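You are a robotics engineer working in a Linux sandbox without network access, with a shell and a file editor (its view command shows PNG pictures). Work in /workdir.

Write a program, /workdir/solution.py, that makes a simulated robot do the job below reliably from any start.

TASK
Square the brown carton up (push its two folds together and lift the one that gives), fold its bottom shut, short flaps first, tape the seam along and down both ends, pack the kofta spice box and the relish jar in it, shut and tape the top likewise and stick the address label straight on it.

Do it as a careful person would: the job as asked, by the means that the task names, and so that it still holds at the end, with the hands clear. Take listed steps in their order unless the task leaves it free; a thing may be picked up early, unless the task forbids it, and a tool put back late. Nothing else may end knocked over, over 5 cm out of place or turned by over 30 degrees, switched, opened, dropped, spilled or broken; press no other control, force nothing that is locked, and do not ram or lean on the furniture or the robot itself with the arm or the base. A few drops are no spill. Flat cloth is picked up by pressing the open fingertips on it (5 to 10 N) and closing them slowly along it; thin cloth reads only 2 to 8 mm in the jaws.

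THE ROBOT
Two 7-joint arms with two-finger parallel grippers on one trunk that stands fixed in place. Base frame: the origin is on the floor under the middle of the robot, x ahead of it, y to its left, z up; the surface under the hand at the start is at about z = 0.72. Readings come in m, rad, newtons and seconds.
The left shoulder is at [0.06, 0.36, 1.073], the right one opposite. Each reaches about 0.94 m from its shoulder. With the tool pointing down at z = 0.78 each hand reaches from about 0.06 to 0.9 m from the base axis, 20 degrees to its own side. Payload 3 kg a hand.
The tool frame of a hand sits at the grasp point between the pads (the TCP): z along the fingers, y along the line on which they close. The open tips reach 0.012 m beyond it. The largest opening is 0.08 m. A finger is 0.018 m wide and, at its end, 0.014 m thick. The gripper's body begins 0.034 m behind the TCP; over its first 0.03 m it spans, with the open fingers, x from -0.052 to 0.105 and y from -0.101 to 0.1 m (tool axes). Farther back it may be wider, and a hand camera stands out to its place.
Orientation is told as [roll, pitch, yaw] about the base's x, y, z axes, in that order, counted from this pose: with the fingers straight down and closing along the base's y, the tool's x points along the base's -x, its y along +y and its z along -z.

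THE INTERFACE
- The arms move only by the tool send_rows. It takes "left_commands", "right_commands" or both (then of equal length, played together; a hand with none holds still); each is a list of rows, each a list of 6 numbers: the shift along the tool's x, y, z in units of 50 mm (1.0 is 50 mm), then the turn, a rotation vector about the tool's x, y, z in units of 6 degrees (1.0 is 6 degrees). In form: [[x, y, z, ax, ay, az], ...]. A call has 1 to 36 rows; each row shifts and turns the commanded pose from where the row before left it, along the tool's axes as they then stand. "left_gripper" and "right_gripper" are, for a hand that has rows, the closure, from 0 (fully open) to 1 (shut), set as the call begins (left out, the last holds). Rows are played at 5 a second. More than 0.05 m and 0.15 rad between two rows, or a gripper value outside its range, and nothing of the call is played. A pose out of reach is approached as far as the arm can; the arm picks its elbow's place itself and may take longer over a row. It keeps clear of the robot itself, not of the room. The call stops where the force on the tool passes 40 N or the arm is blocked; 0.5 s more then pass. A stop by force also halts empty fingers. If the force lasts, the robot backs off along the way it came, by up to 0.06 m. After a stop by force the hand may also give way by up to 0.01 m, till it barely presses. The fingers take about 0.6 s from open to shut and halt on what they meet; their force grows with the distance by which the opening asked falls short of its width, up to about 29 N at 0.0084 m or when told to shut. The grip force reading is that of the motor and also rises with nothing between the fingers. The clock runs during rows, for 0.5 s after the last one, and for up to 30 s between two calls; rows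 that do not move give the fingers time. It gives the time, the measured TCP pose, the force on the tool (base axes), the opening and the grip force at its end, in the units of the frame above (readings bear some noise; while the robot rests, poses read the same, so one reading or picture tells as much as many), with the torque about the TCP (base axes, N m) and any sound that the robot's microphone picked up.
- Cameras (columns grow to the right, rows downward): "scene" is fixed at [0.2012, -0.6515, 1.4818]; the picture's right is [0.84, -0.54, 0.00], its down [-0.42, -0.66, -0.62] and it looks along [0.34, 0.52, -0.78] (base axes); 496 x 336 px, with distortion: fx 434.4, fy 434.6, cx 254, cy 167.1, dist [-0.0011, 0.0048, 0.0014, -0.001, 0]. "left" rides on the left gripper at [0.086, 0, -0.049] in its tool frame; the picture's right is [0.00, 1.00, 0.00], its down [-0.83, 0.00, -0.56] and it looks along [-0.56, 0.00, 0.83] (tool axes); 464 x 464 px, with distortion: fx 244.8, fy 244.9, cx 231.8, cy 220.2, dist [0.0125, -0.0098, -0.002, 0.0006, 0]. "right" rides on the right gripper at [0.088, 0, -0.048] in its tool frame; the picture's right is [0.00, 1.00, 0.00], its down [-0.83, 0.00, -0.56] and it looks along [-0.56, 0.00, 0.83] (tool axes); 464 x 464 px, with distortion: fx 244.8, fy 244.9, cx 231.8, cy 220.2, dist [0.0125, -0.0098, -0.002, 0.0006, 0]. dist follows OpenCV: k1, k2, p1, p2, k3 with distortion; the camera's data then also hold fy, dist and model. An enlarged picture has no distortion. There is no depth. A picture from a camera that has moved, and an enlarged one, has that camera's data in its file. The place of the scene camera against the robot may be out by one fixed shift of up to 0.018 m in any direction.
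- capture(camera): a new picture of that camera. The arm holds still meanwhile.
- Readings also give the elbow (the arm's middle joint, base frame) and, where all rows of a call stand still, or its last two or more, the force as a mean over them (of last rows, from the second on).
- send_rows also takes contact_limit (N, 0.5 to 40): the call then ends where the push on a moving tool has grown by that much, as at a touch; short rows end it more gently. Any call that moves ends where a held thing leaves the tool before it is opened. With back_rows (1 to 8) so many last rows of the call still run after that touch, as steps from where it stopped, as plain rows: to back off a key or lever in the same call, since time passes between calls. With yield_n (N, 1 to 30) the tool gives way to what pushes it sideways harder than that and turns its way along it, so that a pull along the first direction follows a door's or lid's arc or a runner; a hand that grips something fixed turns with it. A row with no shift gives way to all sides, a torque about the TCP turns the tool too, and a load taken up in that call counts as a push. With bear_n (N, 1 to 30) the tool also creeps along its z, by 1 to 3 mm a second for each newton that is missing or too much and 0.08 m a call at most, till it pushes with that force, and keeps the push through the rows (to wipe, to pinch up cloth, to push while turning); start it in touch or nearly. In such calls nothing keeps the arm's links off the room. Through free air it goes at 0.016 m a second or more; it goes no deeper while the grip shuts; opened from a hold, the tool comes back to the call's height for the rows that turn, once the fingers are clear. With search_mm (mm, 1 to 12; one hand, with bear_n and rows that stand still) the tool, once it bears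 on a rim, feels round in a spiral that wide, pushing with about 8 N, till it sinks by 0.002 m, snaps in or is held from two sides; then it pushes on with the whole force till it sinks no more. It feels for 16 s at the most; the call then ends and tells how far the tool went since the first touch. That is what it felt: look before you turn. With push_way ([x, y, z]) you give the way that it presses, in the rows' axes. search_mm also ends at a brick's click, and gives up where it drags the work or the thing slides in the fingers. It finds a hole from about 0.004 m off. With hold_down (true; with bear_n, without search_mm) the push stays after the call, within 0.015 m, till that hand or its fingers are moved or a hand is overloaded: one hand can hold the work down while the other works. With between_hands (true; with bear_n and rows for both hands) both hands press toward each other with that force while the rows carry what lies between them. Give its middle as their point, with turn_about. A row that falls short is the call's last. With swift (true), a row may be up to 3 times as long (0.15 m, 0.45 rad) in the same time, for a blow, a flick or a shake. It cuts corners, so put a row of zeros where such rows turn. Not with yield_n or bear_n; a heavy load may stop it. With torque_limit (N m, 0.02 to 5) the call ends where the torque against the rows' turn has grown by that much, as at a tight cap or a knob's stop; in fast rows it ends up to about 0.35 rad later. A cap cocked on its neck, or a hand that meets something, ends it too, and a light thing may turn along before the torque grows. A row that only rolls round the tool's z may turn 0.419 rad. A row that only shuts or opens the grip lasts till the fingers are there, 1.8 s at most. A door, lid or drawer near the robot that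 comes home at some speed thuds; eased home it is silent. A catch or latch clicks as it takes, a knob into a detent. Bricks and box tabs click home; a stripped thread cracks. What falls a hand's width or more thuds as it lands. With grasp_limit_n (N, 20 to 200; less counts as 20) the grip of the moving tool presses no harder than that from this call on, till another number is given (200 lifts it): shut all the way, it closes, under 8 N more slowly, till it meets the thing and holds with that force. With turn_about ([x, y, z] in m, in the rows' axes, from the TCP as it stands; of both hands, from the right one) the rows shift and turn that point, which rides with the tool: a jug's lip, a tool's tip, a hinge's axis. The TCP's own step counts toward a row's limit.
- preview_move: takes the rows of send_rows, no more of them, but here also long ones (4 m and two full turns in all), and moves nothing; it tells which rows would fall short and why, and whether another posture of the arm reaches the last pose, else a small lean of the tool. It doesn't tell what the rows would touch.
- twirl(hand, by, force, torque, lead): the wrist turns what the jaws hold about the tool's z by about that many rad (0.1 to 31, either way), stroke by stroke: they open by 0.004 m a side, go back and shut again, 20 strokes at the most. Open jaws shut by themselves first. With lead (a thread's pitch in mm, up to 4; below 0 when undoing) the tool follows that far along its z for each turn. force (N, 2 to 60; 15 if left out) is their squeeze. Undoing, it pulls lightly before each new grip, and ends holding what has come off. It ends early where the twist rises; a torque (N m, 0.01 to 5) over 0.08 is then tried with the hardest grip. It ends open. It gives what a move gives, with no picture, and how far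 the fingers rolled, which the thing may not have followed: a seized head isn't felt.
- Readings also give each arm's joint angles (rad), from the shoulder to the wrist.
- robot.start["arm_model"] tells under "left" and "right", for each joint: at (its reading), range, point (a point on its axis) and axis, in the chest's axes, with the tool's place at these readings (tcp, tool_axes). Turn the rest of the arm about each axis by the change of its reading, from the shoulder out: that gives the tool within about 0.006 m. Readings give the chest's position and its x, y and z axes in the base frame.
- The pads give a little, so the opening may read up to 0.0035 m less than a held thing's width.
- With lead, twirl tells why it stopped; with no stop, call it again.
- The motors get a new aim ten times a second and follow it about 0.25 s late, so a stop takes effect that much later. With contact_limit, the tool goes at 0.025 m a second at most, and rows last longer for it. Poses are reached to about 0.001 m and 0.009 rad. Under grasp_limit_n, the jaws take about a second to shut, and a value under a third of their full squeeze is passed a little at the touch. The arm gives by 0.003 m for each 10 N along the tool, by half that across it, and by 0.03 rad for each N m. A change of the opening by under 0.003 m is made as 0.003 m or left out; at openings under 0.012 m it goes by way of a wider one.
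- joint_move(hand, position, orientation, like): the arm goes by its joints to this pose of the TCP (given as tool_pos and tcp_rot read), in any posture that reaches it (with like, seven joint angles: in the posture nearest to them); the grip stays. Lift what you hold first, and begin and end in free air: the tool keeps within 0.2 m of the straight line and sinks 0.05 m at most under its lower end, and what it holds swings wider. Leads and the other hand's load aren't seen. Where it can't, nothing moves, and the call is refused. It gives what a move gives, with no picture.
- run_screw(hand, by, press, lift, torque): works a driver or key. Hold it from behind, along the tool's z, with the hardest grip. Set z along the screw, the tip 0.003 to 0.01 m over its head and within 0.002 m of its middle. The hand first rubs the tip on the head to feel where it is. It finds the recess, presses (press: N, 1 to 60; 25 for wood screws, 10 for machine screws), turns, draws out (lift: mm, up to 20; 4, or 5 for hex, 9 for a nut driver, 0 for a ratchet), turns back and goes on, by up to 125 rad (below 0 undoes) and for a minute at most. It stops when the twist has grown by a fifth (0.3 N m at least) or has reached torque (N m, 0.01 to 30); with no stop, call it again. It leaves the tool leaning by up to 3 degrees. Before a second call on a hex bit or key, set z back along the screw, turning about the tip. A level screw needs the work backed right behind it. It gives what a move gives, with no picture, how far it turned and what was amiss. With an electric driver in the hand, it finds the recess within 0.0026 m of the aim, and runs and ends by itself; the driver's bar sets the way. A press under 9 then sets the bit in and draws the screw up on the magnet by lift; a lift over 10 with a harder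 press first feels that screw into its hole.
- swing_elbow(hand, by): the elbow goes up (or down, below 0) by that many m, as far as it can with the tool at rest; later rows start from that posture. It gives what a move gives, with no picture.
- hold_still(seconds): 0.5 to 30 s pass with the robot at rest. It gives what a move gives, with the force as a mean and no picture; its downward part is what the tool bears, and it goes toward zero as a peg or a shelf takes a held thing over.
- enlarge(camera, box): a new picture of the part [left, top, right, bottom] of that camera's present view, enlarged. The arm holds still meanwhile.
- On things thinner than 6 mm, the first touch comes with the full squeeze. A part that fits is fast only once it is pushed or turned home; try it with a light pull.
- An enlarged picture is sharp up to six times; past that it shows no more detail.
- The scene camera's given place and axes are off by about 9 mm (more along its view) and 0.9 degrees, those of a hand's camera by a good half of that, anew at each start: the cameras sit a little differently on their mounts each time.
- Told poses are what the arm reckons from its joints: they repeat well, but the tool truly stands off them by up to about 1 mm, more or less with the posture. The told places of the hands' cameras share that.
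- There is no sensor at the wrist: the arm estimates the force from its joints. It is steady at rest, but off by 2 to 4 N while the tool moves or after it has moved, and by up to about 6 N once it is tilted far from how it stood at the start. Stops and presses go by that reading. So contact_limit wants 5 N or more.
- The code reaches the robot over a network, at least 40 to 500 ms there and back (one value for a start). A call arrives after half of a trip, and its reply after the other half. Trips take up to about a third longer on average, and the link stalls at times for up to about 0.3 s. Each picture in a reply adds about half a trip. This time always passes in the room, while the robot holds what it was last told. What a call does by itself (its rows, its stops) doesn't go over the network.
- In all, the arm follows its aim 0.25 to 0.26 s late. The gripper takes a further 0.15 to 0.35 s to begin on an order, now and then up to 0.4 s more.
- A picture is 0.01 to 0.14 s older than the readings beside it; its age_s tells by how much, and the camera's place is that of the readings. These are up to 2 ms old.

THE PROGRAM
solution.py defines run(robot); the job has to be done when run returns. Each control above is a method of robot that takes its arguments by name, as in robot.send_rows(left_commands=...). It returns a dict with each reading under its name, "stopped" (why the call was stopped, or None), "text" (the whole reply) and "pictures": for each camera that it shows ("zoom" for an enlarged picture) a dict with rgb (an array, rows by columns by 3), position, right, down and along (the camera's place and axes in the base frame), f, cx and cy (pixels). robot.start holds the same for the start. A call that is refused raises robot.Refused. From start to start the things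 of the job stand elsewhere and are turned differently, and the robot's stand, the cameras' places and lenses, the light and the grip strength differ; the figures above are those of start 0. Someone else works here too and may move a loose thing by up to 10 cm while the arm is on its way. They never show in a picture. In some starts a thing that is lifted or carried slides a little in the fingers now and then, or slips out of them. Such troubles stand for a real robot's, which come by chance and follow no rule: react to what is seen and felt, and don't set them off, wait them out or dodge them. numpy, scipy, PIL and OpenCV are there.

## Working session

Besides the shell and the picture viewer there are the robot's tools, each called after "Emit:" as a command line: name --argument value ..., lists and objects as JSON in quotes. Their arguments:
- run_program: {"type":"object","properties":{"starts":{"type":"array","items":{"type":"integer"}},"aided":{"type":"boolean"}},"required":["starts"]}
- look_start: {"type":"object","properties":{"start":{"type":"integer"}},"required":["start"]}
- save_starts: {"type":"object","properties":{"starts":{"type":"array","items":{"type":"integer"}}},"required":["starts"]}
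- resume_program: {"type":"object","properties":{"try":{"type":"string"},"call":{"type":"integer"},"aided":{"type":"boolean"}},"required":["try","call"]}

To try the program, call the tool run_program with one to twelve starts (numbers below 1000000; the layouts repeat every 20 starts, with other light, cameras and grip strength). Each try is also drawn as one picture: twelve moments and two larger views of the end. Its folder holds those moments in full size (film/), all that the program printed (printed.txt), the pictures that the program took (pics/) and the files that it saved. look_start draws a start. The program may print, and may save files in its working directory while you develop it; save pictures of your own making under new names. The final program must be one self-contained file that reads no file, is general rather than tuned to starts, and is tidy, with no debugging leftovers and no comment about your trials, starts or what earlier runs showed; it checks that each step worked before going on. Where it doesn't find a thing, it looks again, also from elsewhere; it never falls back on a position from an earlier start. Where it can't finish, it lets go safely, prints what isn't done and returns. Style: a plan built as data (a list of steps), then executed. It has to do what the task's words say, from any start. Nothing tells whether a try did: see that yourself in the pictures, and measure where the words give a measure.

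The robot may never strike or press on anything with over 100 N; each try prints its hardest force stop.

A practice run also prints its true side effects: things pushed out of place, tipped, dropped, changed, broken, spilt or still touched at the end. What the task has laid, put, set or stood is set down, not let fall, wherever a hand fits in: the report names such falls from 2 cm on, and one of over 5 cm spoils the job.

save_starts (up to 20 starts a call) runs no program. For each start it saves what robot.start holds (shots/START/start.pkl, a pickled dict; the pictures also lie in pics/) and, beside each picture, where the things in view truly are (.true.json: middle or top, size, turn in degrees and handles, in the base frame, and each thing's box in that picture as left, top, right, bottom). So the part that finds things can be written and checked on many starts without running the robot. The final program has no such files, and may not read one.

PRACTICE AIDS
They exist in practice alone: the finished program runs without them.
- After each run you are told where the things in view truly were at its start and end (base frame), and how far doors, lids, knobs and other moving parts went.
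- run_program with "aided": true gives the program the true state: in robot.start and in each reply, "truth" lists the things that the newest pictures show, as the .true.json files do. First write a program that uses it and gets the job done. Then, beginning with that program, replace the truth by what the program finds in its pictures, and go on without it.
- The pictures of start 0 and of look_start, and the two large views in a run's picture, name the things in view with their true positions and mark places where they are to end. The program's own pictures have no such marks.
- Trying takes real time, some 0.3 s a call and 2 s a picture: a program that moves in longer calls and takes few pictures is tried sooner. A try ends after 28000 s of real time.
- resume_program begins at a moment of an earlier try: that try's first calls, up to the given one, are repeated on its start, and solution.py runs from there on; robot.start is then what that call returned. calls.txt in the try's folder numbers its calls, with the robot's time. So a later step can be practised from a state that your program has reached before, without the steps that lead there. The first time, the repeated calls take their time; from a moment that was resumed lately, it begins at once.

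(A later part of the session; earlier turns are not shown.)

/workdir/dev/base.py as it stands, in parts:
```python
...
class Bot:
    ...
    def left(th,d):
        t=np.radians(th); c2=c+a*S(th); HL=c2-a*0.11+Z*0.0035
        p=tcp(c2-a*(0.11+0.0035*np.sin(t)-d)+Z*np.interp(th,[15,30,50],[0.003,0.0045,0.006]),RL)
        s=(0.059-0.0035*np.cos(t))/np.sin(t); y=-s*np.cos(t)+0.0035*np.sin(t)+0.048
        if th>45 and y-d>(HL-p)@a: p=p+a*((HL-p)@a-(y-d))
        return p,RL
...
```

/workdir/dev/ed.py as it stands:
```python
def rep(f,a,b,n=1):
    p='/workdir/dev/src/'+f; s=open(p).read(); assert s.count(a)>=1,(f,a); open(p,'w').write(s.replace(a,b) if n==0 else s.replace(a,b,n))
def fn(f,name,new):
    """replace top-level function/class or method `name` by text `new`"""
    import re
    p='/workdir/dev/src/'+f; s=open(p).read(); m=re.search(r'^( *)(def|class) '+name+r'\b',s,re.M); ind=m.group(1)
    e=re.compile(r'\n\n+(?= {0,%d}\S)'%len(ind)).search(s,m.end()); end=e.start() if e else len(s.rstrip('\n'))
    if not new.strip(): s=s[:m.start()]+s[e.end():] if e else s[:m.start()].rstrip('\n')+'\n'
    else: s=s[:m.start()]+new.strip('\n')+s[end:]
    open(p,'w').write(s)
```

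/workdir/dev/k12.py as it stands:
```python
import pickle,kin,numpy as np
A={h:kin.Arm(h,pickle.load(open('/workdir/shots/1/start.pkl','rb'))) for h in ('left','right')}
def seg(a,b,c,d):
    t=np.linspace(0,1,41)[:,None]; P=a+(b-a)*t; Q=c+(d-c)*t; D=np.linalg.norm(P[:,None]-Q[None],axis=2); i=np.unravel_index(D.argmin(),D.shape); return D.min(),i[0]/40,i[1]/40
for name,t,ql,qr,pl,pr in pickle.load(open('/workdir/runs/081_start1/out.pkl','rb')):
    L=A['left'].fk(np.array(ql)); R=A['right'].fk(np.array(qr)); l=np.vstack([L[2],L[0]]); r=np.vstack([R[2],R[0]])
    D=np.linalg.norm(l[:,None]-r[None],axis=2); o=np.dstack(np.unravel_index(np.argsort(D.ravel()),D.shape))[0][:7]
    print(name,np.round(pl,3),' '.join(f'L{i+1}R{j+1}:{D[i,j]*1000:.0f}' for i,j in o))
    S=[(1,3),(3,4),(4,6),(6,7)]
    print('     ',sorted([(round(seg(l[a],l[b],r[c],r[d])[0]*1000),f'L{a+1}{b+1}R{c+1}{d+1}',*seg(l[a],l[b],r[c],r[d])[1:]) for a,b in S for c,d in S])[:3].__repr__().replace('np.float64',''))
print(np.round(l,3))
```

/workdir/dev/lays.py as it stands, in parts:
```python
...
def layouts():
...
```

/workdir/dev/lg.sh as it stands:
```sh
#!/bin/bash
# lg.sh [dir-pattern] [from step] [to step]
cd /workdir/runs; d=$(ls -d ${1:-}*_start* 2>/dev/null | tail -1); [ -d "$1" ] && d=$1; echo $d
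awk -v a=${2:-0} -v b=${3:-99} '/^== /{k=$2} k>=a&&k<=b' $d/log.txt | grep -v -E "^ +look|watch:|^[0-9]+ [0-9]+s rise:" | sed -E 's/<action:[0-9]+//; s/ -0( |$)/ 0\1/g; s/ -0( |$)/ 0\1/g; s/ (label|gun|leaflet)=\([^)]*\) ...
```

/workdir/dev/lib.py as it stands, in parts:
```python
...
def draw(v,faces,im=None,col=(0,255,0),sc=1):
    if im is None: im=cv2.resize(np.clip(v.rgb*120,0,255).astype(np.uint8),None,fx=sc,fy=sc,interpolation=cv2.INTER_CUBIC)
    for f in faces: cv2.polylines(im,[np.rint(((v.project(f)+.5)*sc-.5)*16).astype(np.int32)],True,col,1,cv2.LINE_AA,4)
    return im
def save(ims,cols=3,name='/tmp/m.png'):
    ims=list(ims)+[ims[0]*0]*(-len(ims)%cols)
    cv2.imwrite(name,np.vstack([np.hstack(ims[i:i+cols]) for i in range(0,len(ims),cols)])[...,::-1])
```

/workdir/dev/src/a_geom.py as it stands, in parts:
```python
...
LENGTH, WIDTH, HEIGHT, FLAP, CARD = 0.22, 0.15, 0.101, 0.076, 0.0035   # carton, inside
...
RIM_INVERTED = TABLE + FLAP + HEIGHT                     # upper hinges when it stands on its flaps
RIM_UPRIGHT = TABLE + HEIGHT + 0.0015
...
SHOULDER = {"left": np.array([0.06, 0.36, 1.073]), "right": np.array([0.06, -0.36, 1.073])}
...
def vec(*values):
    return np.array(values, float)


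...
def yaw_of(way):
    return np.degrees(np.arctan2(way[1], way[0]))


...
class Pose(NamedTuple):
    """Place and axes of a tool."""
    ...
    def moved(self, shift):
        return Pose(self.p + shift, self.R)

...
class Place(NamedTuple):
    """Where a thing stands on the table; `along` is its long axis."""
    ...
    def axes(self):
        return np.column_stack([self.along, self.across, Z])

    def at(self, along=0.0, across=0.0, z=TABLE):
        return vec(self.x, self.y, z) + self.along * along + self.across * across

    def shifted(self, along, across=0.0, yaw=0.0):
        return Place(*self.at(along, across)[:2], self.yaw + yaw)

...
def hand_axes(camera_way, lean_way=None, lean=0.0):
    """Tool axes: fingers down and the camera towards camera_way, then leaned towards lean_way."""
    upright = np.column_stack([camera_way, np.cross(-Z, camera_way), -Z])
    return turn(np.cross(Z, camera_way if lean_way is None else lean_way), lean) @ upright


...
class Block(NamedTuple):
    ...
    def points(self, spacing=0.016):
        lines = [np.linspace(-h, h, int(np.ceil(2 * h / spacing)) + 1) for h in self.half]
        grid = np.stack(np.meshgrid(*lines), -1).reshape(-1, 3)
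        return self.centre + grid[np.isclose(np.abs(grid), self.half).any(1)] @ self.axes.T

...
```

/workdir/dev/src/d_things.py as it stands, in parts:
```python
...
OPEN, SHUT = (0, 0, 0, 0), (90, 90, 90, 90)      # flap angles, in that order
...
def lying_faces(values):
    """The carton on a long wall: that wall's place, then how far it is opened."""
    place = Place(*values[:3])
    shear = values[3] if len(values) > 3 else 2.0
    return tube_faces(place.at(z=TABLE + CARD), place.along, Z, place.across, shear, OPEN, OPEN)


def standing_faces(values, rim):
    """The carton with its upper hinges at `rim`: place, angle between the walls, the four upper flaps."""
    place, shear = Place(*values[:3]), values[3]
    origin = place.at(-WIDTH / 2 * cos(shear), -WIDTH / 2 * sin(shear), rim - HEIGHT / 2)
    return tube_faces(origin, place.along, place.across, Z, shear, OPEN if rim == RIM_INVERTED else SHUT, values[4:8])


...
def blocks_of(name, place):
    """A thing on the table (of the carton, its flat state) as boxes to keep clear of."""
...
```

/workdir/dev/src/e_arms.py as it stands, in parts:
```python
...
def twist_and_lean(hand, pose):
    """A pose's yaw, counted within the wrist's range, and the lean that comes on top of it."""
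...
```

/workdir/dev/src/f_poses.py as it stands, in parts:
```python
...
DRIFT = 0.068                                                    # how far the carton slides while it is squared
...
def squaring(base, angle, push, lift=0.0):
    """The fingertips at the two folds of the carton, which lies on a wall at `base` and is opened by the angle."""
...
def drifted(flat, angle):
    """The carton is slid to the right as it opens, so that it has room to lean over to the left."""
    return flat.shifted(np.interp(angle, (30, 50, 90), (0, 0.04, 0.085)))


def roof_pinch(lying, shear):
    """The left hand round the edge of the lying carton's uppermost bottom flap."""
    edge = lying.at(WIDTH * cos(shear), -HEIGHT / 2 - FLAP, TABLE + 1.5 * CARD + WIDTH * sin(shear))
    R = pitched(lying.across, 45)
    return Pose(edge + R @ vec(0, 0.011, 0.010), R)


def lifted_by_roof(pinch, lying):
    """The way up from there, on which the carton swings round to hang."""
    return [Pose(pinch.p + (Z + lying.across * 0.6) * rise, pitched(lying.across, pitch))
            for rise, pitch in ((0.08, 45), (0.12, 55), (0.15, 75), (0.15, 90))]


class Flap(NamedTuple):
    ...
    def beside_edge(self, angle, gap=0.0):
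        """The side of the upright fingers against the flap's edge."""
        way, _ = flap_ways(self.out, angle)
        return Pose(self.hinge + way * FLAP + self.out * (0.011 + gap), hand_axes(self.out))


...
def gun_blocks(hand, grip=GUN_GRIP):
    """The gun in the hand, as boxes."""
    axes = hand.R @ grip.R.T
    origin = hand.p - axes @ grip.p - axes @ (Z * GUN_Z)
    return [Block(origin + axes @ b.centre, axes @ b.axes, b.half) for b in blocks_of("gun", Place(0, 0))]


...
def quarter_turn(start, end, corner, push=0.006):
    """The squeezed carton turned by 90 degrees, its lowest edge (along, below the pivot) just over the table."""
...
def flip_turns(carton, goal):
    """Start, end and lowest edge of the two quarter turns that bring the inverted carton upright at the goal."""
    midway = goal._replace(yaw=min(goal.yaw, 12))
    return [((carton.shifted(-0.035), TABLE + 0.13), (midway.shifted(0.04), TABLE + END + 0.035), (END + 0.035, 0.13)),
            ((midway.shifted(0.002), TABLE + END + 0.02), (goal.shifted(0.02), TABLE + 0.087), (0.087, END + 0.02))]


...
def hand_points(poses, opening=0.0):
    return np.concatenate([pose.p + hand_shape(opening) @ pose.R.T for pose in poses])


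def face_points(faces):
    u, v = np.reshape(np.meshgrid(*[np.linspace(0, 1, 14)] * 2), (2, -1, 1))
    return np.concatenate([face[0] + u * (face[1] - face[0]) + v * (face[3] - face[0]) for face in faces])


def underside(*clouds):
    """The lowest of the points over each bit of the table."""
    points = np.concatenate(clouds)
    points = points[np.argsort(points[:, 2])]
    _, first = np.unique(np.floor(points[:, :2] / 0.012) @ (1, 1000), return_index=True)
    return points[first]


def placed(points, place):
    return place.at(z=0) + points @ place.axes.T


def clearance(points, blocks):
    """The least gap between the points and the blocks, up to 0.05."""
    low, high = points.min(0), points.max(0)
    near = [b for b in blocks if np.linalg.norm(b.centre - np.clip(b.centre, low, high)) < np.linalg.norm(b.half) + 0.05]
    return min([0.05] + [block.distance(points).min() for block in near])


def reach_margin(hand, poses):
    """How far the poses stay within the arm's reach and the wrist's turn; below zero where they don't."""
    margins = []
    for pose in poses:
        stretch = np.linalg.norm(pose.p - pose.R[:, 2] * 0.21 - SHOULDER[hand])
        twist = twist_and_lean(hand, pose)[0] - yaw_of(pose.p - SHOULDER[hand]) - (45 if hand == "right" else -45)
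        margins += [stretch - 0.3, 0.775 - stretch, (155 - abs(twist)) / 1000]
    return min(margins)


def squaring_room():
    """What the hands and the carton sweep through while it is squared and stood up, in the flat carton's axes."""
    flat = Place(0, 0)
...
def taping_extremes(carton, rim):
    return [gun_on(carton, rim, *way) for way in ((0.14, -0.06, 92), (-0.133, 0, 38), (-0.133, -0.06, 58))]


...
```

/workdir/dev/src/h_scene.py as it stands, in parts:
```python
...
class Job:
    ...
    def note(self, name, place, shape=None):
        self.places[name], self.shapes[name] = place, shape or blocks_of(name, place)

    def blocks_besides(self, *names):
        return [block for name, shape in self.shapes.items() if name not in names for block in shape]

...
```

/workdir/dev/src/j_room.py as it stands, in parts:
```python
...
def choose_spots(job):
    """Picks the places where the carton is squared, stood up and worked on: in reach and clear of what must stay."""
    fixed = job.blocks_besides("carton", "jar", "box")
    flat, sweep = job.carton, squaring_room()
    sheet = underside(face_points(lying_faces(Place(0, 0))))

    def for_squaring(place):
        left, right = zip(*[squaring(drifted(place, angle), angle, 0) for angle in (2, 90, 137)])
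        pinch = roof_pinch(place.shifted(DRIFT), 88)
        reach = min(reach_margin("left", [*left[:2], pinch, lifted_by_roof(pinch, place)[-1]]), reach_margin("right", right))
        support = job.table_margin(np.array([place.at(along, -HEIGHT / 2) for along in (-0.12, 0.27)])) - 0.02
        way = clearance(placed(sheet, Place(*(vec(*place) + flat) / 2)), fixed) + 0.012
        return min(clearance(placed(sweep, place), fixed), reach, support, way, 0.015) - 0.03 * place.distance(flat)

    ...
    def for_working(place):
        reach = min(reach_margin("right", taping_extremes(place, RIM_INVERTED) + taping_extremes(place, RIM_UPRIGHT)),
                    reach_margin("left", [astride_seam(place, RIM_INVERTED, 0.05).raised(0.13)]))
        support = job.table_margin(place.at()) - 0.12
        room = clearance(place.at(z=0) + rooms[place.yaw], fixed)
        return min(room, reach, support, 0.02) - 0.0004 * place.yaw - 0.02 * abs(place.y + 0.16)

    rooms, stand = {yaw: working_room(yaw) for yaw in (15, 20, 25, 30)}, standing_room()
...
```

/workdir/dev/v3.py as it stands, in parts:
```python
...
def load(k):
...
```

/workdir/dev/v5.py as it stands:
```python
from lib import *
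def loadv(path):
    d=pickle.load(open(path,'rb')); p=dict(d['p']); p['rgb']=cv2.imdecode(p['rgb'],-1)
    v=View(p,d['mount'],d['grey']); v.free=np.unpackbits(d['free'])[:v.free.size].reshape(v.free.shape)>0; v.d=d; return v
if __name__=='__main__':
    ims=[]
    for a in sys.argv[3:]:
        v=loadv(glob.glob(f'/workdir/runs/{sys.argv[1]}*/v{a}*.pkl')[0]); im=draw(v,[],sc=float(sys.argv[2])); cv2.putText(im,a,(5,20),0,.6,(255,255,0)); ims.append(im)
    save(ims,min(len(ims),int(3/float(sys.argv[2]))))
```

```bash
cd /workdir/dev && W=230 ./lg.sh 080_start28 0 3 | sed 's/order:713<//' | tail -n +8 | head -24; grep -n "gun=" ../runs/080_start28/log.txt | head -3 | cut -c1-330; W=230 ./lg.sh 080_start23 11 11 | sed 's/order:713<//' | head -24; grep -h -E "\*(box|jar|gun)" ../runs/07*/log.txt | cut -c1-200 | head -20
```

```text
11 25s survey:1151 |L 491 15 982 F 0 0 0 w80.2 e4 | = 
13 30s survey:1151 |L 516 71 1008 F 0 0 0 w80.2 e3 | = 
15 35s survey:1151 |L 544 52 1002 F -2 0 -1 w80.2 e3 | = 
17 40s survey:1152 |L 400 251 1080 F 0 -1 -2 w80.2 e-8 | = 
   cpu 5s  carton=(0.511,-0.132,-108)[1,1,-0] jar=(0.530,0.297,0)[0,1] box=(0.389,0.165,113)[-1,-0,0] sh 2 fl 0 0 0 0 | c 510 -131 722 y-108 t0 w2 b 0 ? 0 0 t 0 ? 0 0
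== 1 make room (call 18)
19 48s clear_room:1314 |L 400 250 1080 F 0 -1 -2 w80.2 e-8 |R 450 -520 1079 F 0 -1 -2 w80.2 e8 | = 
   cpu 3s  carton=(0.511,-0.132,-108)[1,1,-0] jar=(0.530,0.297,0)[0,1] box=(0.389,0.165,113)[-1,-0,0] sh 2 fl 0 0 0 0 | c 510 -131 722 y-108 t0 w2 b 0 ? 0 0 t 0 ? 0 0
== 2 lay the flat carton clear (call 20)
21 52s slide_flat:1324 |R 487 -203 939 F 0 0 1 w80.2 e-1 | = 
   fit confirm:1089<slide_flat:1325 [   0.5101   -0.132  -108.3999] 0.82
23 54s slide_flat:1326 |R 488 -203 760 F 0 1 1 w80.2 e5 | = 
24 56s slide_flat:1327 |R 488 -203 744 F -6 -2 22 w80.2 e5 | = 
25 58s slide_flat:1328 |R 485 -261 744 F 0 9 22 w79.4 e5 | c 507 -188 722 y-108 t0 w2 b 0 ? 0 0 t 0 ? 0 0  *gun 486 -530 749 y3 t0
26 61s rise:769 |R 482 -265 1030 F -1 -1 0 w80.2 e-5 | c 506 -188 722 y-107 t0 w2 b 0 ? 0 0 t 0 ? 0 0 
27 64s find_carton:1137 |R 442 -265 1007 F 1 -2 1 w80.2 e-3 | = 
   cpu 1s  carton=(0.507,-0.189,-108)[1,1,-1] jar=(0.530,0.297,0)[0,1] box=(0.389,0.165,113)[-1,-0,0] sh 2 fl 0 0 0 0 | c 506 -188 722 y-107 t0 w2 b 0 ? 0 0 t 0 ? 0 0
== 3 square the carton up (call 29)
30 66s rise:769 |R 441 -265 1030 F 0 -2 -1 w80.2 e-3 | = 
31 72s square_up:1347 |L 546 -67 774 F -1 0 -1 w55.9 e14 |R 422 -454 780 F 0 -1 0 w55.9 e-7 | = 
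   fit square_up:1348 [   0.5058   -0.1884 -107.4116    1.904 ] 0.59
34 76s square_up:1350 |L 546 -67 734 F 0 -1 0 w55.9 e15 |R 422 -454 740 F 0 -2 3 w55.9 e-7 | c 506 -188 722 y-107 t0 w2 b 0 0 0 0 t 0 0 0 0 
35 78s square_up:1352 |L 546 -75 735 F 7 25 2 w55.9 e15 |R 425 -443 740 F -9 -29 4 w55.9 e-7 | c 506 -187 722 y-108 t0 w2 b 0 0 0 0 t 0 0 0 0 
36 87s square_up:1353 |L 536 -112 744 F 5 19 11 w55.9 e16 |R 445 -384 884 F -4 -16 6 w55.9 e2 j4:0.25 | c 487 -252 722 y-108 t0 w82 b 0 0 0 0 t 0 0 0 0 
19:   cpu 5s  carton=(0.511,-0.132,-108)[1,1,-0] label=(0.544,0.103,7)[1,0,-0] gun=(0.495,-0.498,8)[1,0,0] leaflet=(0.726,-0.140,2)[2,-3,0] jar=(0.530,0.297,0)[0,1] box=(0.389,0.165,113)[-1,-0,0] sh 2 fl 0 0 0 0 | c 510 -131 722 y-108 t0 w2 b 0 ? 0 0 t 0 ? 0 0
22:   cpu 3s  carton=(0.511,-0.132,-108)[1,1,-0] label=(0.544,0.103,7)[1,0,-0] gun=(0.495,-0.498,8)[1,0,0] leaflet=(0.726,-0.140,2)[2,-3,0] jar=(0.530,0.297,0)[0,1] box=(0.389,0.165,113)[-1,-0,0] sh 2 fl 0 0 0 0 | c 510 -131 722 y-108 t0 w2 b 0 ? 0 0 t 0 ? 0 0
33:   cpu 1s  carton=(0.507,-0.189,-108)[1,1,-1] label=(0.544,0.103,7)[1,0,-0] gun=(0.495,-0.498,8)[13,31,5] leaflet=(0.726,-0.140,2)[2,-3,0] jar=(0.530,0.297,0)[0,1] box=(0.389,0.165,113)[-1,-0,0] sh 2 fl 0 0 0 0 | c 506 -188 722 y-107 t0 w2 b 0 ? 0 0 t 0 ? 0 0
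080_start23
== 11 pack the spice box (call 189)
190 434s pack:1610 |L 301 681 1100 F -1 0 0 w80.0 e27 tw-0.7 | = 
191 439s take:1225 |R 333 94 891 F 0 1 0 w62.8 e5 | = 
   fit confirm:1089<take:1227 [ 0.3303  0.0988 94.5995] 0.55
193 441s take:1229 |R 332 95 811 F 0 0 0 w62.8 e6 | =  *box 346 43 740 y-86 t0
   fit confirm:1089<take:1227 [ 0.3409  0.0991 95.5315] 0.19
195 443s rise:769 |R 334 95 1029 F 0 0 0 w62.8 e3 | =  *box 356 8 740 y-86 t0
!! TROUBLE Trouble('the box is not where it was') 1093
   cpu 5s  carton=(0.518,-0.176,25)[-2,-1,-0] jar=(0.487,0.180,0)[2,-2] box=(0.355,0.009,94)[1,1,-0] sh 92 fl -51 1 -51 2 | c 484 -106 772 y25 t90 w87 t 0 0 -51 -52
== 11 pack the spice box (call 200)
201 457s pack:1610 |L 300 680 1101 F -1 -1 1 w80.0 e27 tw-0.7 | = 
202 460s take:1225 |R 357 5 891 F 0 0 1 w62.8 e3 | = 
   fit confirm:1089<take:1227 [ 0.3552  0.0078 94.3115] 0.61
204 462s take:1229 |R 357 4 811 F 0 0 0 w62.8 e5 | = 
   fit confirm:1089<take:1227 [ 0.3552  0.0072 94.125 ] 0.54
206 466s take:1229 |R 356 3 751 F 0 1 1 w62.8 e6 | = 
207 468s take:1232 |R 356 3 752 F 0 0 1 w44.1 e6 | =  inhand -11 0 6 t0
208 469s take:1237 |R 357 2 782 F 0 -1 -1 w44.1 e5 | = 
209 471s rise:769 |R 358 3 951 F 0 -1 -1 w44.1 e2 | = 
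210 477s pack:1617 |R 509 -152 950 F 0 -1 0 w44.1 e-2 | = 
212 480s pack:1619 |R 504 -144 805 F 0 -1 0 w44.1 e-9 | = 
213 481s set_down:1246 |R 504 -144 775 F 0 -1 0 w44.1 e-9 | = 
214 483s set_down:1248 |R 504 -144 755 F 1 -1 2 w44.1 e-10 | c 485 -106 772 y25 t90 w87 t 0 0 -51 -52  STOP stopped in row 1 (right hand): the force on the tool changed by as much as was asked; the 
182 407s take:1115<relocate:1148 |L 513 176 814 F 0 0 -1 w63.4 | =  *box 455 135 740 y66 t0
184 409s rise:693<seek:975 |L 513 177 1027 F 0 1 -2 w63.4 | =  *box 422 120 740 y66 t0
194 432s take:1122<pack:1444 |R 418 116 782 F -2 -1 -2 w44.1 | =  *box 420 121 770 y66 t0
195 434s rise:693<take:1123 |R 420 117 978 F -1 -2 -2 w44.1 | =  *box 422 121 966 y66 t0
196 435s rise:693<pack:1445 |R 420 117 999 F -0 -2 -2 w44.1 | =  *box 422 121 987 y66 t0
198 439s pack:1451<action:1655 |R 530 -198 998 F -0 1 -3 w44.1 | =  *box 528 -194 986 y115 t0
200 443s pack:1453<action:1655 |R 533 -207 809 F -1 -0 -2 w44.1 | =  *box 531 -203 797 y115 t0
201 444s set_down:1132<pack:1454 |R 533 -207 779 F 0 -1 -1 w44.1 | =  *box 531 -203 767 y115 t0
202 445s set_down:1133<pack:1454 |R 534 -205 759 F -2 -2 -1 w44.1 | c 484 -106 772 y25 t90 w88 t 1 0 -51 -51  *box 532 -201 747 y115 t0
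217 473s take:1122<pack:1444 |R 428 245 799 F -1 -1 -4 w51.4 | =  *jar 430 243 781 y52 t0
218 475s rise:693<take:1123 |R 428 246 978 F 1 0 -7 w51.4 | =  *jar 430 244 960 y52 t0
219 476s rise:693<pack:1445 |R 428 246 997 F -1 -1 -4 w51.4 | =  *jar 431 244 980 y52 t0
221 484s pack:1451<action:1655 |R 504 -139 999 F -0 1 2 w51.4 | =  *jar 502 -136 981 y-153 t0
223 487s pack:1453<action:1655 |R 499 -131 828 F -0 -2 2 w51.4 | c 483 -103 772 y25 t90 w88 t 1 0 -50 -51  *jar 497 -127 811 y-153 t0
224 488s set_down:1132<pack:1454 |R 499 -131 798 F -2 -1 3 w51.4 | =  *jar 497 -128 780 y-153 t0
225 490s set_down:1133<pack:1454 |R 499 -130 776 F -0 -1 3 w51.4 | =  *jar 497 -127 758 y-153 t0
236 516s fold_short_flap:1416<action:1655 |R 557 -161 828 F 3 1 4 w0.0 | c 473 -108 772 y24 t90 w88 t 1 97 -50 -51  *box 521 -203 744 y115 t0 *jar 486 -132 756 y-153 t0
237 518s fold_short_flap:1416<action:1655 |R 568 -156 806 F -4 -2 3 w0.0 | c 479 -105 772 y25 t90 w88 t 1 123 -50 -51  *box 527 -201 744 y115 t0 *jar 493 -129 756 y-152 t0
246 538s fold_short_flap:1416<action:1655 |L 474 -186 828 F -3 -1 4 w0.0 | c 489 -101 772 y26 t90 w88 t 97 64 -50 -50  *box 539 -196 743 y116 t0 *jar 504 -125 755 y-152 t0
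247 541s fold_short_flap:1416<action:1655 |L 464 -191 808 F 3 2 2 w0.0 | c 486 -102 772 y25 t90 w88 t 124 64 -50 -50  *box 535 -197 743 y115 t0 *jar 500 -126 755 y-152 t0
```

```bash
cd /workdir/dev && cat > k13.py <<'E'
from lays import *
L=layouts()
for k in (2,4,5,7,8,11,13,17):
    P=L[k]; print(k,'leaflet',np.round(P['leaflet'],3),'label',np.round(P['label'],2),'gun',np.round(P['gun'],2),'table',np.round(P['table'],3))
    for yaw,y in ((30,-.175),(30,-.22),(20,-.175)):
        c=Place(0,0,yaw); guns=taping_extremes(c,RIM_UPRIGHT)
        parts={'flip':hand_points([pose for t in flip_turns(c,c) for pair in quarter_turn(*t,-0.015)[1::4] for pose in pair],0.048),'hand':hand_points(guns,0.022),'box':face_points(standing_faces((*c,90,*OPEN),RIM_INVERTED)),'gun':np.concatenate([b.points() for p in guns for b in gun_blocks(p)])}
        s=''
        for n,pts in parts.items():
            for o in ('leaflet','label','gun'):
                xs=[x for x in np.arange(.4,.62,.005) if clearance(pts+vec(x,y,0),blocks_of(o,P[o]))<0.008]
                if xs: s+=f' {n}/{o}:{xs[0]:.3f}-{xs[-1]:.3f}'
        print('   ',yaw,y,s)
E
python k13.py
```

```text
2 leaflet [ 0.746 -0.196 -1.   ] label [  0.61   0.1  -22.  ] gun [ 0.53 -0.51 12.  ] table [0.302 0.398 0.   ]
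    30 -0.175  flip/leaflet:0.575-0.615 flip/label:0.550-0.615 hand/leaflet:0.525-0.615 box/leaflet:0.605-0.615 gun/leaflet:0.590-0.615
    30 -0.22  flip/leaflet:0.580-0.615 flip/gun:0.400-0.565 hand/leaflet:0.525-0.615 box/leaflet:0.605-0.615 gun/leaflet:0.590-0.615
    20 -0.175  flip/leaflet:0.605-0.615 flip/label:0.510-0.615 hand/leaflet:0.550-0.615 box/leaflet:0.610-0.615 gun/leaflet:0.575-0.615
4 leaflet [ 0.711 -0.343 -3.   ] label [ 0.65  0.   25.  ] gun [ 0.52 -0.61 13.  ] table [0.302 0.346 0.   ]
    30 -0.175  flip/leaflet:0.505-0.615 flip/label:0.545-0.615 hand/leaflet:0.495-0.615 box/leaflet:0.580-0.615 box/label:0.550-0.615 gun/leaflet:0.605-0.615 gun/label:0.475-0.540
    30 -0.22  flip/leaflet:0.505-0.615 flip/label:0.565-0.615 hand/leaflet:0.495-0.615 box/leaflet:0.575-0.615 gun/leaflet:0.570-0.615
    20 -0.175  flip/leaflet:0.560-0.615 flip/label:0.520-0.615 hand/leaflet:0.520-0.615 box/leaflet:0.580-0.615 box/label:0.540-0.605 gun/leaflet:0.560-0.615
5 leaflet [ 0.797 -0.075  1.   ] label [ 0.68  0.13 -5.  ] gun [ 0.59 -0.47  4.  ] table [0.354 0.498 0.   ]
    30 -0.175  flip/gun:0.460-0.555 hand/leaflet:0.590-0.615
    30 -0.22  flip/gun:0.400-0.615 hand/leaflet:0.615-0.615
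    20 -0.175  flip/gun:0.445-0.615
7 leaflet [ 0.737 -0.303 13.   ] label [ 0.59 -0.02 -2.  ] gun [ 0.48 -0.56 11.  ] table [0.302 0.346 0.   ]
    30 -0.175  flip/leaflet:0.575-0.615 flip/label:0.490-0.615 hand/leaflet:0.520-0.615 box/leaflet:0.570-0.615 box/label:0.460-0.615 gun/leaflet:0.535-0.615 gun/label:0.400-0.580
    30 -0.22  flip/leaflet:0.585-0.615 flip/label:0.490-0.615 hand/leaflet:0.530-0.615 box/leaflet:0.580-0.615 gun/leaflet:0.535-0.615
    20 -0.175  flip/leaflet:0.610-0.615 flip/label:0.460-0.615 hand/leaflet:0.540-0.615 box/leaflet:0.580-0.615 box/label:0.445-0.615 gun/leaflet:0.520-0.615 gun/label:0.400-0.535
8 leaflet [ 0.724 -0.137  2.   ] label [0.54 0.1  7.  ] gun [ 0.49 -0.5   8.  ] table [0.302 0.446 0.   ]
    30 -0.175  flip/leaflet:0.570-0.615 flip/label:0.480-0.615 hand/leaflet:0.510-0.615 box/leaflet:0.585-0.615 gun/leaflet:0.560-0.615
    30 -0.22  flip/leaflet:0.570-0.615 flip/label:0.570-0.615 flip/gun:0.400-0.550 hand/leaflet:0.515-0.615 box/leaflet:0.590-0.615 gun/leaflet:0.565-0.615
    20 -0.175  flip/leaflet:0.595-0.615 flip/label:0.445-0.615 flip/gun:0.430-0.485 hand/leaflet:0.545-0.615 box/leaflet:0.590-0.615 gun/leaflet:0.550-0.615
11 leaflet [ 0.665 -0.231 -4.   ] label [ 0.57  0.11 -6.  ] gun [ 0.45 -0.47 30.95] table [0.25 0.4  0.  ]
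    30 -0.175  flip/leaflet:0.465-0.615 flip/label:0.515-0.615 flip/gun:0.400-0.495 hand/leaflet:0.445-0.615 box/leaflet:0.530-0.615 gun/leaflet:0.515-0.615
    30 -0.22  flip/leaflet:0.490-0.615 flip/label:0.600-0.615 flip/gun:0.400-0.605 hand/leaflet:0.440-0.615 box/leaflet:0.525-0.615 gun/leaflet:0.515-0.615
    20 -0.175  flip/leaflet:0.520-0.615 flip/label:0.480-0.615 flip/gun:0.400-0.545 hand/leaflet:0.465-0.615 box/leaflet:0.530-0.615 gun/leaflet:0.500-0.615
13 leaflet [ 0.749 -0.212  2.   ] label [ 0.59  0.15 21.  ] gun [ 0.54 -0.51 13.  ] table [0.3 0.4 0. ]
    30 -0.175  flip/leaflet:0.580-0.615 hand/leaflet:0.535-0.615 box/leaflet:0.610-0.615 gun/leaflet:0.585-0.615
    30 -0.22  flip/leaflet:0.590-0.615 flip/gun:0.405-0.580 hand/leaflet:0.535-0.615 box/leaflet:0.610-0.615 gun/leaflet:0.585-0.615
    20 -0.175  flip/leaflet:0.615-0.615 flip/label:0.565-0.615 hand/leaflet:0.560-0.615 box/leaflet:0.615-0.615 gun/leaflet:0.570-0.615
17 leaflet [ 0.704 -0.187  2.   ] label [0.59 0.06 2.  ] gun [ 0.49 -0.5  10.  ] table [0.3 0.4 0. ]
    30 -0.175  flip/leaflet:0.545-0.615 flip/label:0.505-0.615 hand/leaflet:0.490-0.615 box/leaflet:0.565-0.615 gun/leaflet:0.540-0.615
    30 -0.22  flip/leaflet:0.550-0.615 flip/label:0.540-0.615 flip/gun:0.400-0.545 hand/leaflet:0.490-0.615 box/leaflet:0.565-0.615 gun/leaflet:0.540-0.615
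    20 -0.175  flip/leaflet:0.570-0.615 flip/label:0.475-0.615 flip/gun:0.435-0.480 hand/leaflet:0.520-0.615 box/leaflet:0.570-0.615 gun/leaflet:0.530-0.615
```

```bash
cd /workdir/dev && cat >> k12.py <<'E'
print()
def caps(F):
    p,R,P,A=F; W=p-R[:,2]*.21
    return {'base':(P[1]-[0,0,.3],P[1]),'sh':(P[1]-A[1]*.075,P[1]+A[1]*.075),'upper':(P[1],P[3]),'elbow':(P[3]-A[3]*.06,P[3]+A[3]*.06),'fore':(P[3],P[4]),'w5':(P[4]-A[5]*.06,P[4]+A[5]*.06),'w6':(P[4],W),'w7':(W-R[:,2]*.03,p-R[:,2]*.1),'hand':(p-R[:,2]*.07-R[:,1]*.07,p-R[:,2]*.07+R[:,1]*.07)}
for name,t,ql,qr,pl,pr in pickle.load(open('/workdir/runs/081_start1/out.pkl','rb')):
    l,r=caps(A['left'].fk(np.array(ql))),caps(A['right'].fk(np.array(qr)))
    print(name,np.round(qr[:3],2),sorted((round(seg(*l[a],*r[b])[0]*1000),a,b) for a in l for b in r)[:4])
E
python k12.py | tail -8
```

```text
label park [-0.04 -0.41 -0.32] [(122, 'w7', 'upper'), (124, 'w7', 'sh'), (128, 'w6', 'sh'), (138, 'w7', 'base')]
label low [-0.39 -0.39  0.  ] [(123, 'w7', 'sh'), (144, 'w6', 'sh'), (182, 'w7', 'base'), (182, 'w7', 'upper')]
label pin [-0.18  0.23  0.46] [(114, 'w7', 'upper'), (137, 'w7', 'sh'), (139, 'w6', 'upper'), (145, 'w6', 'sh')]
upright [ 1.19 -0.35 -0.89] [(145, 'w6', 'w5'), (145, 'w7', 'w5'), (174, 'hand', 'hand'), (175, 'w6', 'w6')]
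upright2 [ 0.04 -0.23  0.29] [(118, 'hand', 'hand'), (118, 'w6', 'w6'), (118, 'w6', 'w7'), (118, 'w7', 'w6')]
cross [-0.18  0.06  0.28] [(85, 'w7', 'fore'), (102, 'w6', 'fore'), (174, 'hand', 'upper'), (176, 'w7', 'elbow')]
cross2 [-0.08 -0.34  0.94] [(142, 'fore', 'w7'), (145, 'fore', 'w6'), (163, 'w5', 'w6'), (163, 'w5', 'w7')]
roof [-0.38 -0.39 -0.  ] [(127, 'w7', 'sh'), (138, 'hand', 'sh'), (141, 'w6', 'sh'), (185, 'w7', 'upper')]
```

```bash
cd /workdir/dev && ls ../runs/080_start22/v4*l.pkl ../runs/080_start23/v3[3-6]*.pkl | sed 's#../runs/##' | tr '\n' ' '; python - <<'E'
from v5 import *
ims=[draw(loadv(f'/workdir/runs/{f}.pkl'),[],sc=.8) for f in ('080_start22/v417l','080_start22/v422l','080_start22/v425l','080_start23/v334l','080_start23/v339l','080_start23/v342l')]
save(ims,3)
E
```

```text
080_start22/v413l.pkl 080_start22/v417l.pkl 080_start22/v422l.pkl 080_start22/v425l.pkl 080_start23/v330l.pkl 080_start23/v331r.pkl 080_start23/v334l.pkl 080_start23/v339l.pkl 080_start23/v342l.pkl 080_start23/v361l.pkl 080_start23/v362r.pkl 080_start23/v364l.pkl 080_start23/v365r.pkl 
```

View /tmp/m.png

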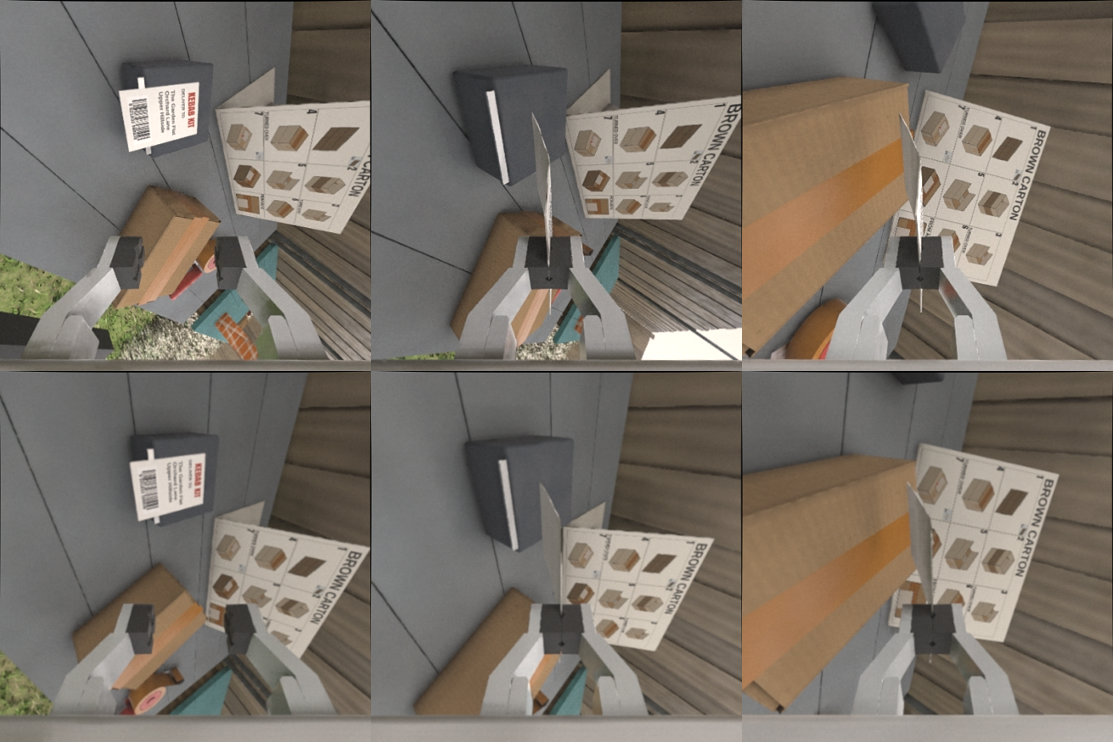

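```bash
cd /workdir/dev && cat > /tmp/p1.py <<'E'
import sys; sys.path.insert(0,'/workdir/dev')
from ed import *
# reach: the other shoulder
fn('f_poses.py','reach_margin','''
def reach_margin(hand, poses):
    """How far the poses stay within the arm's reach, the wrist's turn and clear of the other arm's shoulder."""
    margins = []
    for pose in poses:
        wrist = pose.p - pose.R[:, 2] * 0.21
        stretch = np.linalg.norm(wrist - SHOULDER[hand])
        twist = twist_and_lean(hand, pose)[0] - yaw_of(pose.p - SHOULDER[hand]) - (45 if hand == "right" else -45)
        margins += [stretch - 0.3, 0.775 - stretch, (155 - abs(twist)) / 1000,
                    np.linalg.norm(wrist - SHOULDER[hand] * (1, -1, 1)) - 0.225]
    return min(margins)
''')
rep('f_poses.py','''Pose(self.hinge + way * FLAP + self.out * (0.011 + gap), hand_axes(self.out))''','''Pose(self.hinge + way * FLAP + self.out * (0.011 + gap), hand_axes(self.out, lean=8))''')
rep('f_poses.py','''The side of the upright fingers''','''The side of the nearly upright fingers''')
fn('f_poses.py','squaring_room','''
def sheet_room(*places):
    """The flat carton at those places, counted as thick so that an overlap with anything shows in full."""
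    points = underside(*[face_points(lying_faces(place)) for place in places])
    return np.concatenate([points, points + Z * 0.022])


def squaring_room():
    """What the hands and the carton sweep through while it is squared and stood up, in the flat carton's axes."""
    flat = Place(0, 0)
    lying = flat.shifted(DRIFT)
    pinch = roof_pinch(lying, 88)
    hands = [pose for angle in (2, 15, 30, 50, 90) for pose in squaring(drifted(flat, angle), angle, -0.01)]
    return np.concatenate([sheet_room(flat), underside(hand_points(hands + [pinch, pinch.moved(-Y * 0.045)], 0.056),
                                                       face_points(lying_faces((*lying, 110)) + lying_faces((*lying, 137))))])
''')
rep('j_room.py','''    flat, sweep = job.carton, squaring_room()
    sheet = underside(face_points(lying_faces(Place(0, 0))))
''','''    flat, sweep, sheet = job.carton, squaring_room(), sheet_room(Place(0, 0))
''')
rep('j_room.py','''        reach = min(reach_margin("left", [*left[:2], pinch, lifted_by_roof(pinch, place)[-1]]), reach_margin("right", right))''',
'''        pinches = [pinch.moved(-place.across * 0.04), *lifted_by_roof(pinch, place)]
        reach = min(reach_margin("left", [*left[:2], *pinches]), reach_margin("right", right))''')
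rep('j_room.py','''        room = clearance(place.at(z=0) + rooms[place.yaw], fixed)
        return min(room, reach, support, 0.02)''','''        room = clearance(place.at(z=0) + rooms[place.yaw], fixed)
        handle = np.linalg.norm((place.at(-0.332) - SHOULDER["right"])[:2]) - 0.11
        return min(room, reach, support, handle, 0.02)''')
rep('f_poses.py','((0.14, -0.06, 92), (-0.133, 0, 38), (-0.133, -0.06, 58))','((0.14, -0.06, 92), (-0.133, 0, 41), (-0.133, -0.06, 58))')
E
python /tmp/p1.py; (python dry.py nokin 0 1 2 3 4 5 6 7 8 9 > /tmp/d1.txt & python dry.py nokin 10 11 12 13 14 15 16 17 18 19 > /tmp/d2.txt; wait); cut -c1-150 /tmp/d1.txt /tmp/d2.txt
```

```text
0 slide 42 sq 12 stand [ 0.52 -0.14] work [ 0.52  -0.175 25.   ] room 21 reach 20 moves 1 t=695s cpu 4 
1 slide 159 sq 20 stand [ 0.52 -0.14] work [ 0.52  -0.175 25.   ] room 32 reach 20 moves 2 t=689s cpu 4 
2 slide 54 sq 7 stand [ 0.48 -0.16] work [ 0.49 -0.16 30.  ] room 25 reach 21 moves 1 t=665s cpu 4 
3 slide 47 sq 12 stand [ 0.5  -0.16] work [ 0.52  -0.175 25.   ] room 21 reach 20 moves 1 t=663s cpu 4 
4 slide 75 sq -5 stand [ 0.48 -0.18] work [ 0.49 -0.19 25.  ] room 18 reach 20 moves 1 t=657s cpu 4 
5 slide 101 sq 9 stand [ 0.52 -0.1 ] work [ 0.52 -0.1  30.  ] room 20 reach 18 moves 1 t=669s cpu 5 
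6 slide 75 sq 16 stand [ 0.58 -0.06] work [ 0.55 -0.16 20.  ] room 20 reach 16 moves 1 t=662s cpu 5 
7 slide 124 sq -19 stand [ 0.46 -0.2 ] work [ 0.47  -0.235 30.   ] room 20 reach 27 moves 2 t=685s cpu 6 
8 slide 87 sq -5 stand [ 0.48 -0.18] work [ 0.48 -0.19 30.  ] room 14 reach 23 moves 0 t=638s cpu 3 
9 slide 75 sq 17 stand [ 0.56 -0.1 ] work [ 0.55 -0.16 20.  ] room 20 reach 16 moves 1 t=661s cpu 4 
10 slide 159 sq 20 stand [ 0.56 -0.12] work [ 0.54  -0.175 25.   ] room 29 reach 21 moves 2 t=686s cpu 4 
11 slide 15 sq 2 stand [ 0.44 -0.14] work [ 0.45  -0.145 30.   ] room 2 reach -1 moves 2 t=692s cpu 4 
  EXC pack the spice box Trouble("the right hand can't get at the box")
12 slide 91 sq 21 stand [ 0.52 -0.14] work [ 0.52  -0.175 25.   ] room 28 reach 20 moves 2 t=385s cpu 5 
13 slide 120 sq 17 stand [ 0.5  -0.16] work [ 0.5  -0.16 30.  ] room 22 reach 22 moves 1 t=666s cpu 3 
14 slide 150 sq 10 stand [ 0.56 -0.12] work [ 0.54  -0.175 20.   ] room 22 reach 17 moves 1 t=660s cpu 5 
15 slide 42 sq 23 stand [ 0.56 -0.1 ] work [ 0.54  -0.175 25.   ] room 27 reach 21 moves 2 t=683s cpu 4 
16 slide 30 sq 16 stand [ 0.58 -0.06] work [ 0.54  -0.115 25.   ] room 16 reach 16 moves 1 t=667s cpu 3 
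17 slide 150 sq 31 stand [ 0.48 -0.14] work [ 0.47  -0.145 30.   ] room 21 reach 18 moves 2 t=689s cpu 4 
18 slide 186 sq 12 stand [ 0.58 -0.08] work [ 0.55 -0.16 20.  ] room 18 reach 16 moves 1 t=659s cpu 5 
19 slide 108 sq 17 stand [ 0.52 -0.14] work [ 0.52  -0.175 25.   ] room 36 reach 20 moves 1 t=662s cpu 5 Traceback (most recent call last):
  File "/workdir/solution.py", line 1232, in take
    if name == "gun":
  File "/workdir/solution.py", line 45, in require
    raise Trouble(complaint)
lib.Trouble: the right hand can't get at the box
```

```bash
cd /workdir/dev && cat > k14.py <<'E'
from lays import *
import lib
L=layouts()
class J(Job):
    def __init__(s): s.places={}; s.shapes={}
def go(k,lim):
    src=open('src/f_poses.py').read(); i=src.index('def reach_margin'); exec(src[i:src.index('def sheet_room')].replace('0.225',str(lim)),lib.__dict__)
    job=J(); P=dict(L[k]); job.table=P.pop('table')
    for n,p in P.items(): job.note(n,p)
    choose_spots(job); sq=job.spots['square']; pinch=roof_pinch(sq.shifted(DRIFT),88)
    W=[p.p-p.R[:,2]*.21-SHOULDER['right'] for p in [pinch.moved(-sq.across*.04),*lifted_by_roof(pinch,sq)]]
    w=min(W,key=np.linalg.norm); fixed=job.blocks_besides('carton','jar','box')
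    d=P['carton'].axes.T@(sq.at()-P['carton'].at())
    return f"{lim}: slide {d[0]*1000:.0f},{d[1]*1000:.0f} sq {clearance(placed(squaring_room(),sq),fixed)*1000:.0f} W {np.linalg.norm(w)*1000:.0f} az {yaw_of(w):.0f} {np.round(W[0]*1000)}"
for k in map(int,sys.argv[1:]): print(k,f"yaw {L[k]['carton'].yaw:.0f}",go(k,0.0),'|',go(k,0.2))
E
(python k14.py 0 1 2 3 4 5 6 7 8 9 > /tmp/d1.txt & python k14.py 10 11 12 13 14 15 16 17 18 19 > /tmp/d2.txt; wait); cat /tmp/d1.txt /tmp/d2.txt
```

```text
0 yaw -117 0.0: slide 30,30 sq 12 W 302 az 50 [189. 230. -49.] | 0.2: slide 30,30 sq 12 W 302 az 50 [189. 230. -49.]
1 yaw -90 0.0: slide -45,-60 sq 16 W 209 az 50 [130. 157. -49.] | 0.2: slide -90,-105 sq 21 W 224 az 67 [ 85. 202. -49.]
2 yaw -107 0.0: slide 45,-45 sq 13 W 216 az 65 [ 88. 191. -49.] | 0.2: slide 45,-45 sq 13 W 216 az 65 [ 88. 191. -49.]
3 yaw -120 0.0: slide 45,-15 sq 12 W 328 az 59 [167. 278. -49.] | 0.2: slide 45,-15 sq 12 W 328 az 59 [167. 278. -49.]
4 yaw -70 0.0: slide -90,30 sq 17 W 182 az 9 [173.  27. -49.] | 0.2: slide -75,45 sq 0 W 200 az 5 [193.  18. -49.]
5 yaw -110 0.0: slide 90,45 sq 9 W 295 az 56 [162. 242. -49.] | 0.2: slide 90,45 sq 9 W 295 az 56 [162. 242. -49.]
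6 yaw -90 0.0: slide -45,-60 sq 16 W 278 az 49 [180. 207. -49.] | 0.2: slide -45,-60 sq 16 W 278 az 49 [180. 207. -49.]
7 yaw -86 0.0: slide -45,-90 sq 15 W 110 az 65 [ 42.  90. -49.] | 0.2: slide -120,-45 sq -4 W 193 az 64 [ 81. 168. -49.]
8 yaw -108 0.0: slide 75,-45 sq -5 W 215 az 69 [ 76. 195. -49.] | 0.2: slide 75,-45 sq -5 W 215 az 69 [ 76. 195. -49.]
9 yaw -96 0.0: slide -45,-45 sq 17 W 229 az 43 [163. 153. -49.] | 0.2: slide -45,-45 sq 17 W 229 az 43 [163. 153. -49.]
10 yaw -90 0.0: slide -60,-90 sq 24 W 199 az 39 [150. 122. -49.] | 0.2: slide -105,-105 sq 21 W 220 az 51 [135. 167. -49.]
11 yaw -103 0.0: slide 15,-0 sq 2 W 282 az 83 [ 33. 276. -49.] | 0.2: slide 15,-0 sq 2 W 282 az 83 [ 33. 276. -49.]
12 yaw -95 0.0: slide -60,-45 sq 37 W 205 az 43 [146. 135. -49.] | 0.2: slide -75,-30 sq 31 W 225 az 42 [162. 149. -49.]
13 yaw -65 0.0: slide 15,-15 sq 15 W 206 az 22 [186.  76. -49.] | 0.2: slide 30,0 sq 15 W 222 az 18 [206.  69. -49.]
14 yaw -87 0.0: slide -75,-90 sq 20 W 206 az 36 [162. 116. -49.] | 0.2: slide -120,-105 sq 25 W 222 az 48 [145. 160. -49.]
15 yaw -93 0.0: slide -30,-30 sq 23 W 253 az 42 [184. 166. -49.] | 0.2: slide -30,-30 sq 23 W 253 az 42 [184. 166. -49.]
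16 yaw -78 0.0: slide -0,-30 sq 16 W 252 az 27 [220. 113. -49.] | 0.2: slide -0,-30 sq 16 W 252 az 27 [220. 113. -49.]
17 yaw -87 0.0: slide -30,-105 sq 15 W 182 az 73 [ 52. 168. -49.] | 0.2: slide -60,-105 sq 15 W 210 az 76 [ 50. 198. -49.]
18 yaw -90 0.0: slide -45,-180 sq 12 W 251 az 44 [177. 171. -49.] | 0.2: slide -45,-180 sq 12 W 251 az 44 [177. 171. -49.]
19 yaw -103 0.0: slide -15,-75 sq 19 W 210 az 50 [130. 158. -49.] | 0.2: slide -60,-90 sq 17 W 245 az 58 [126. 205. -49.]
```

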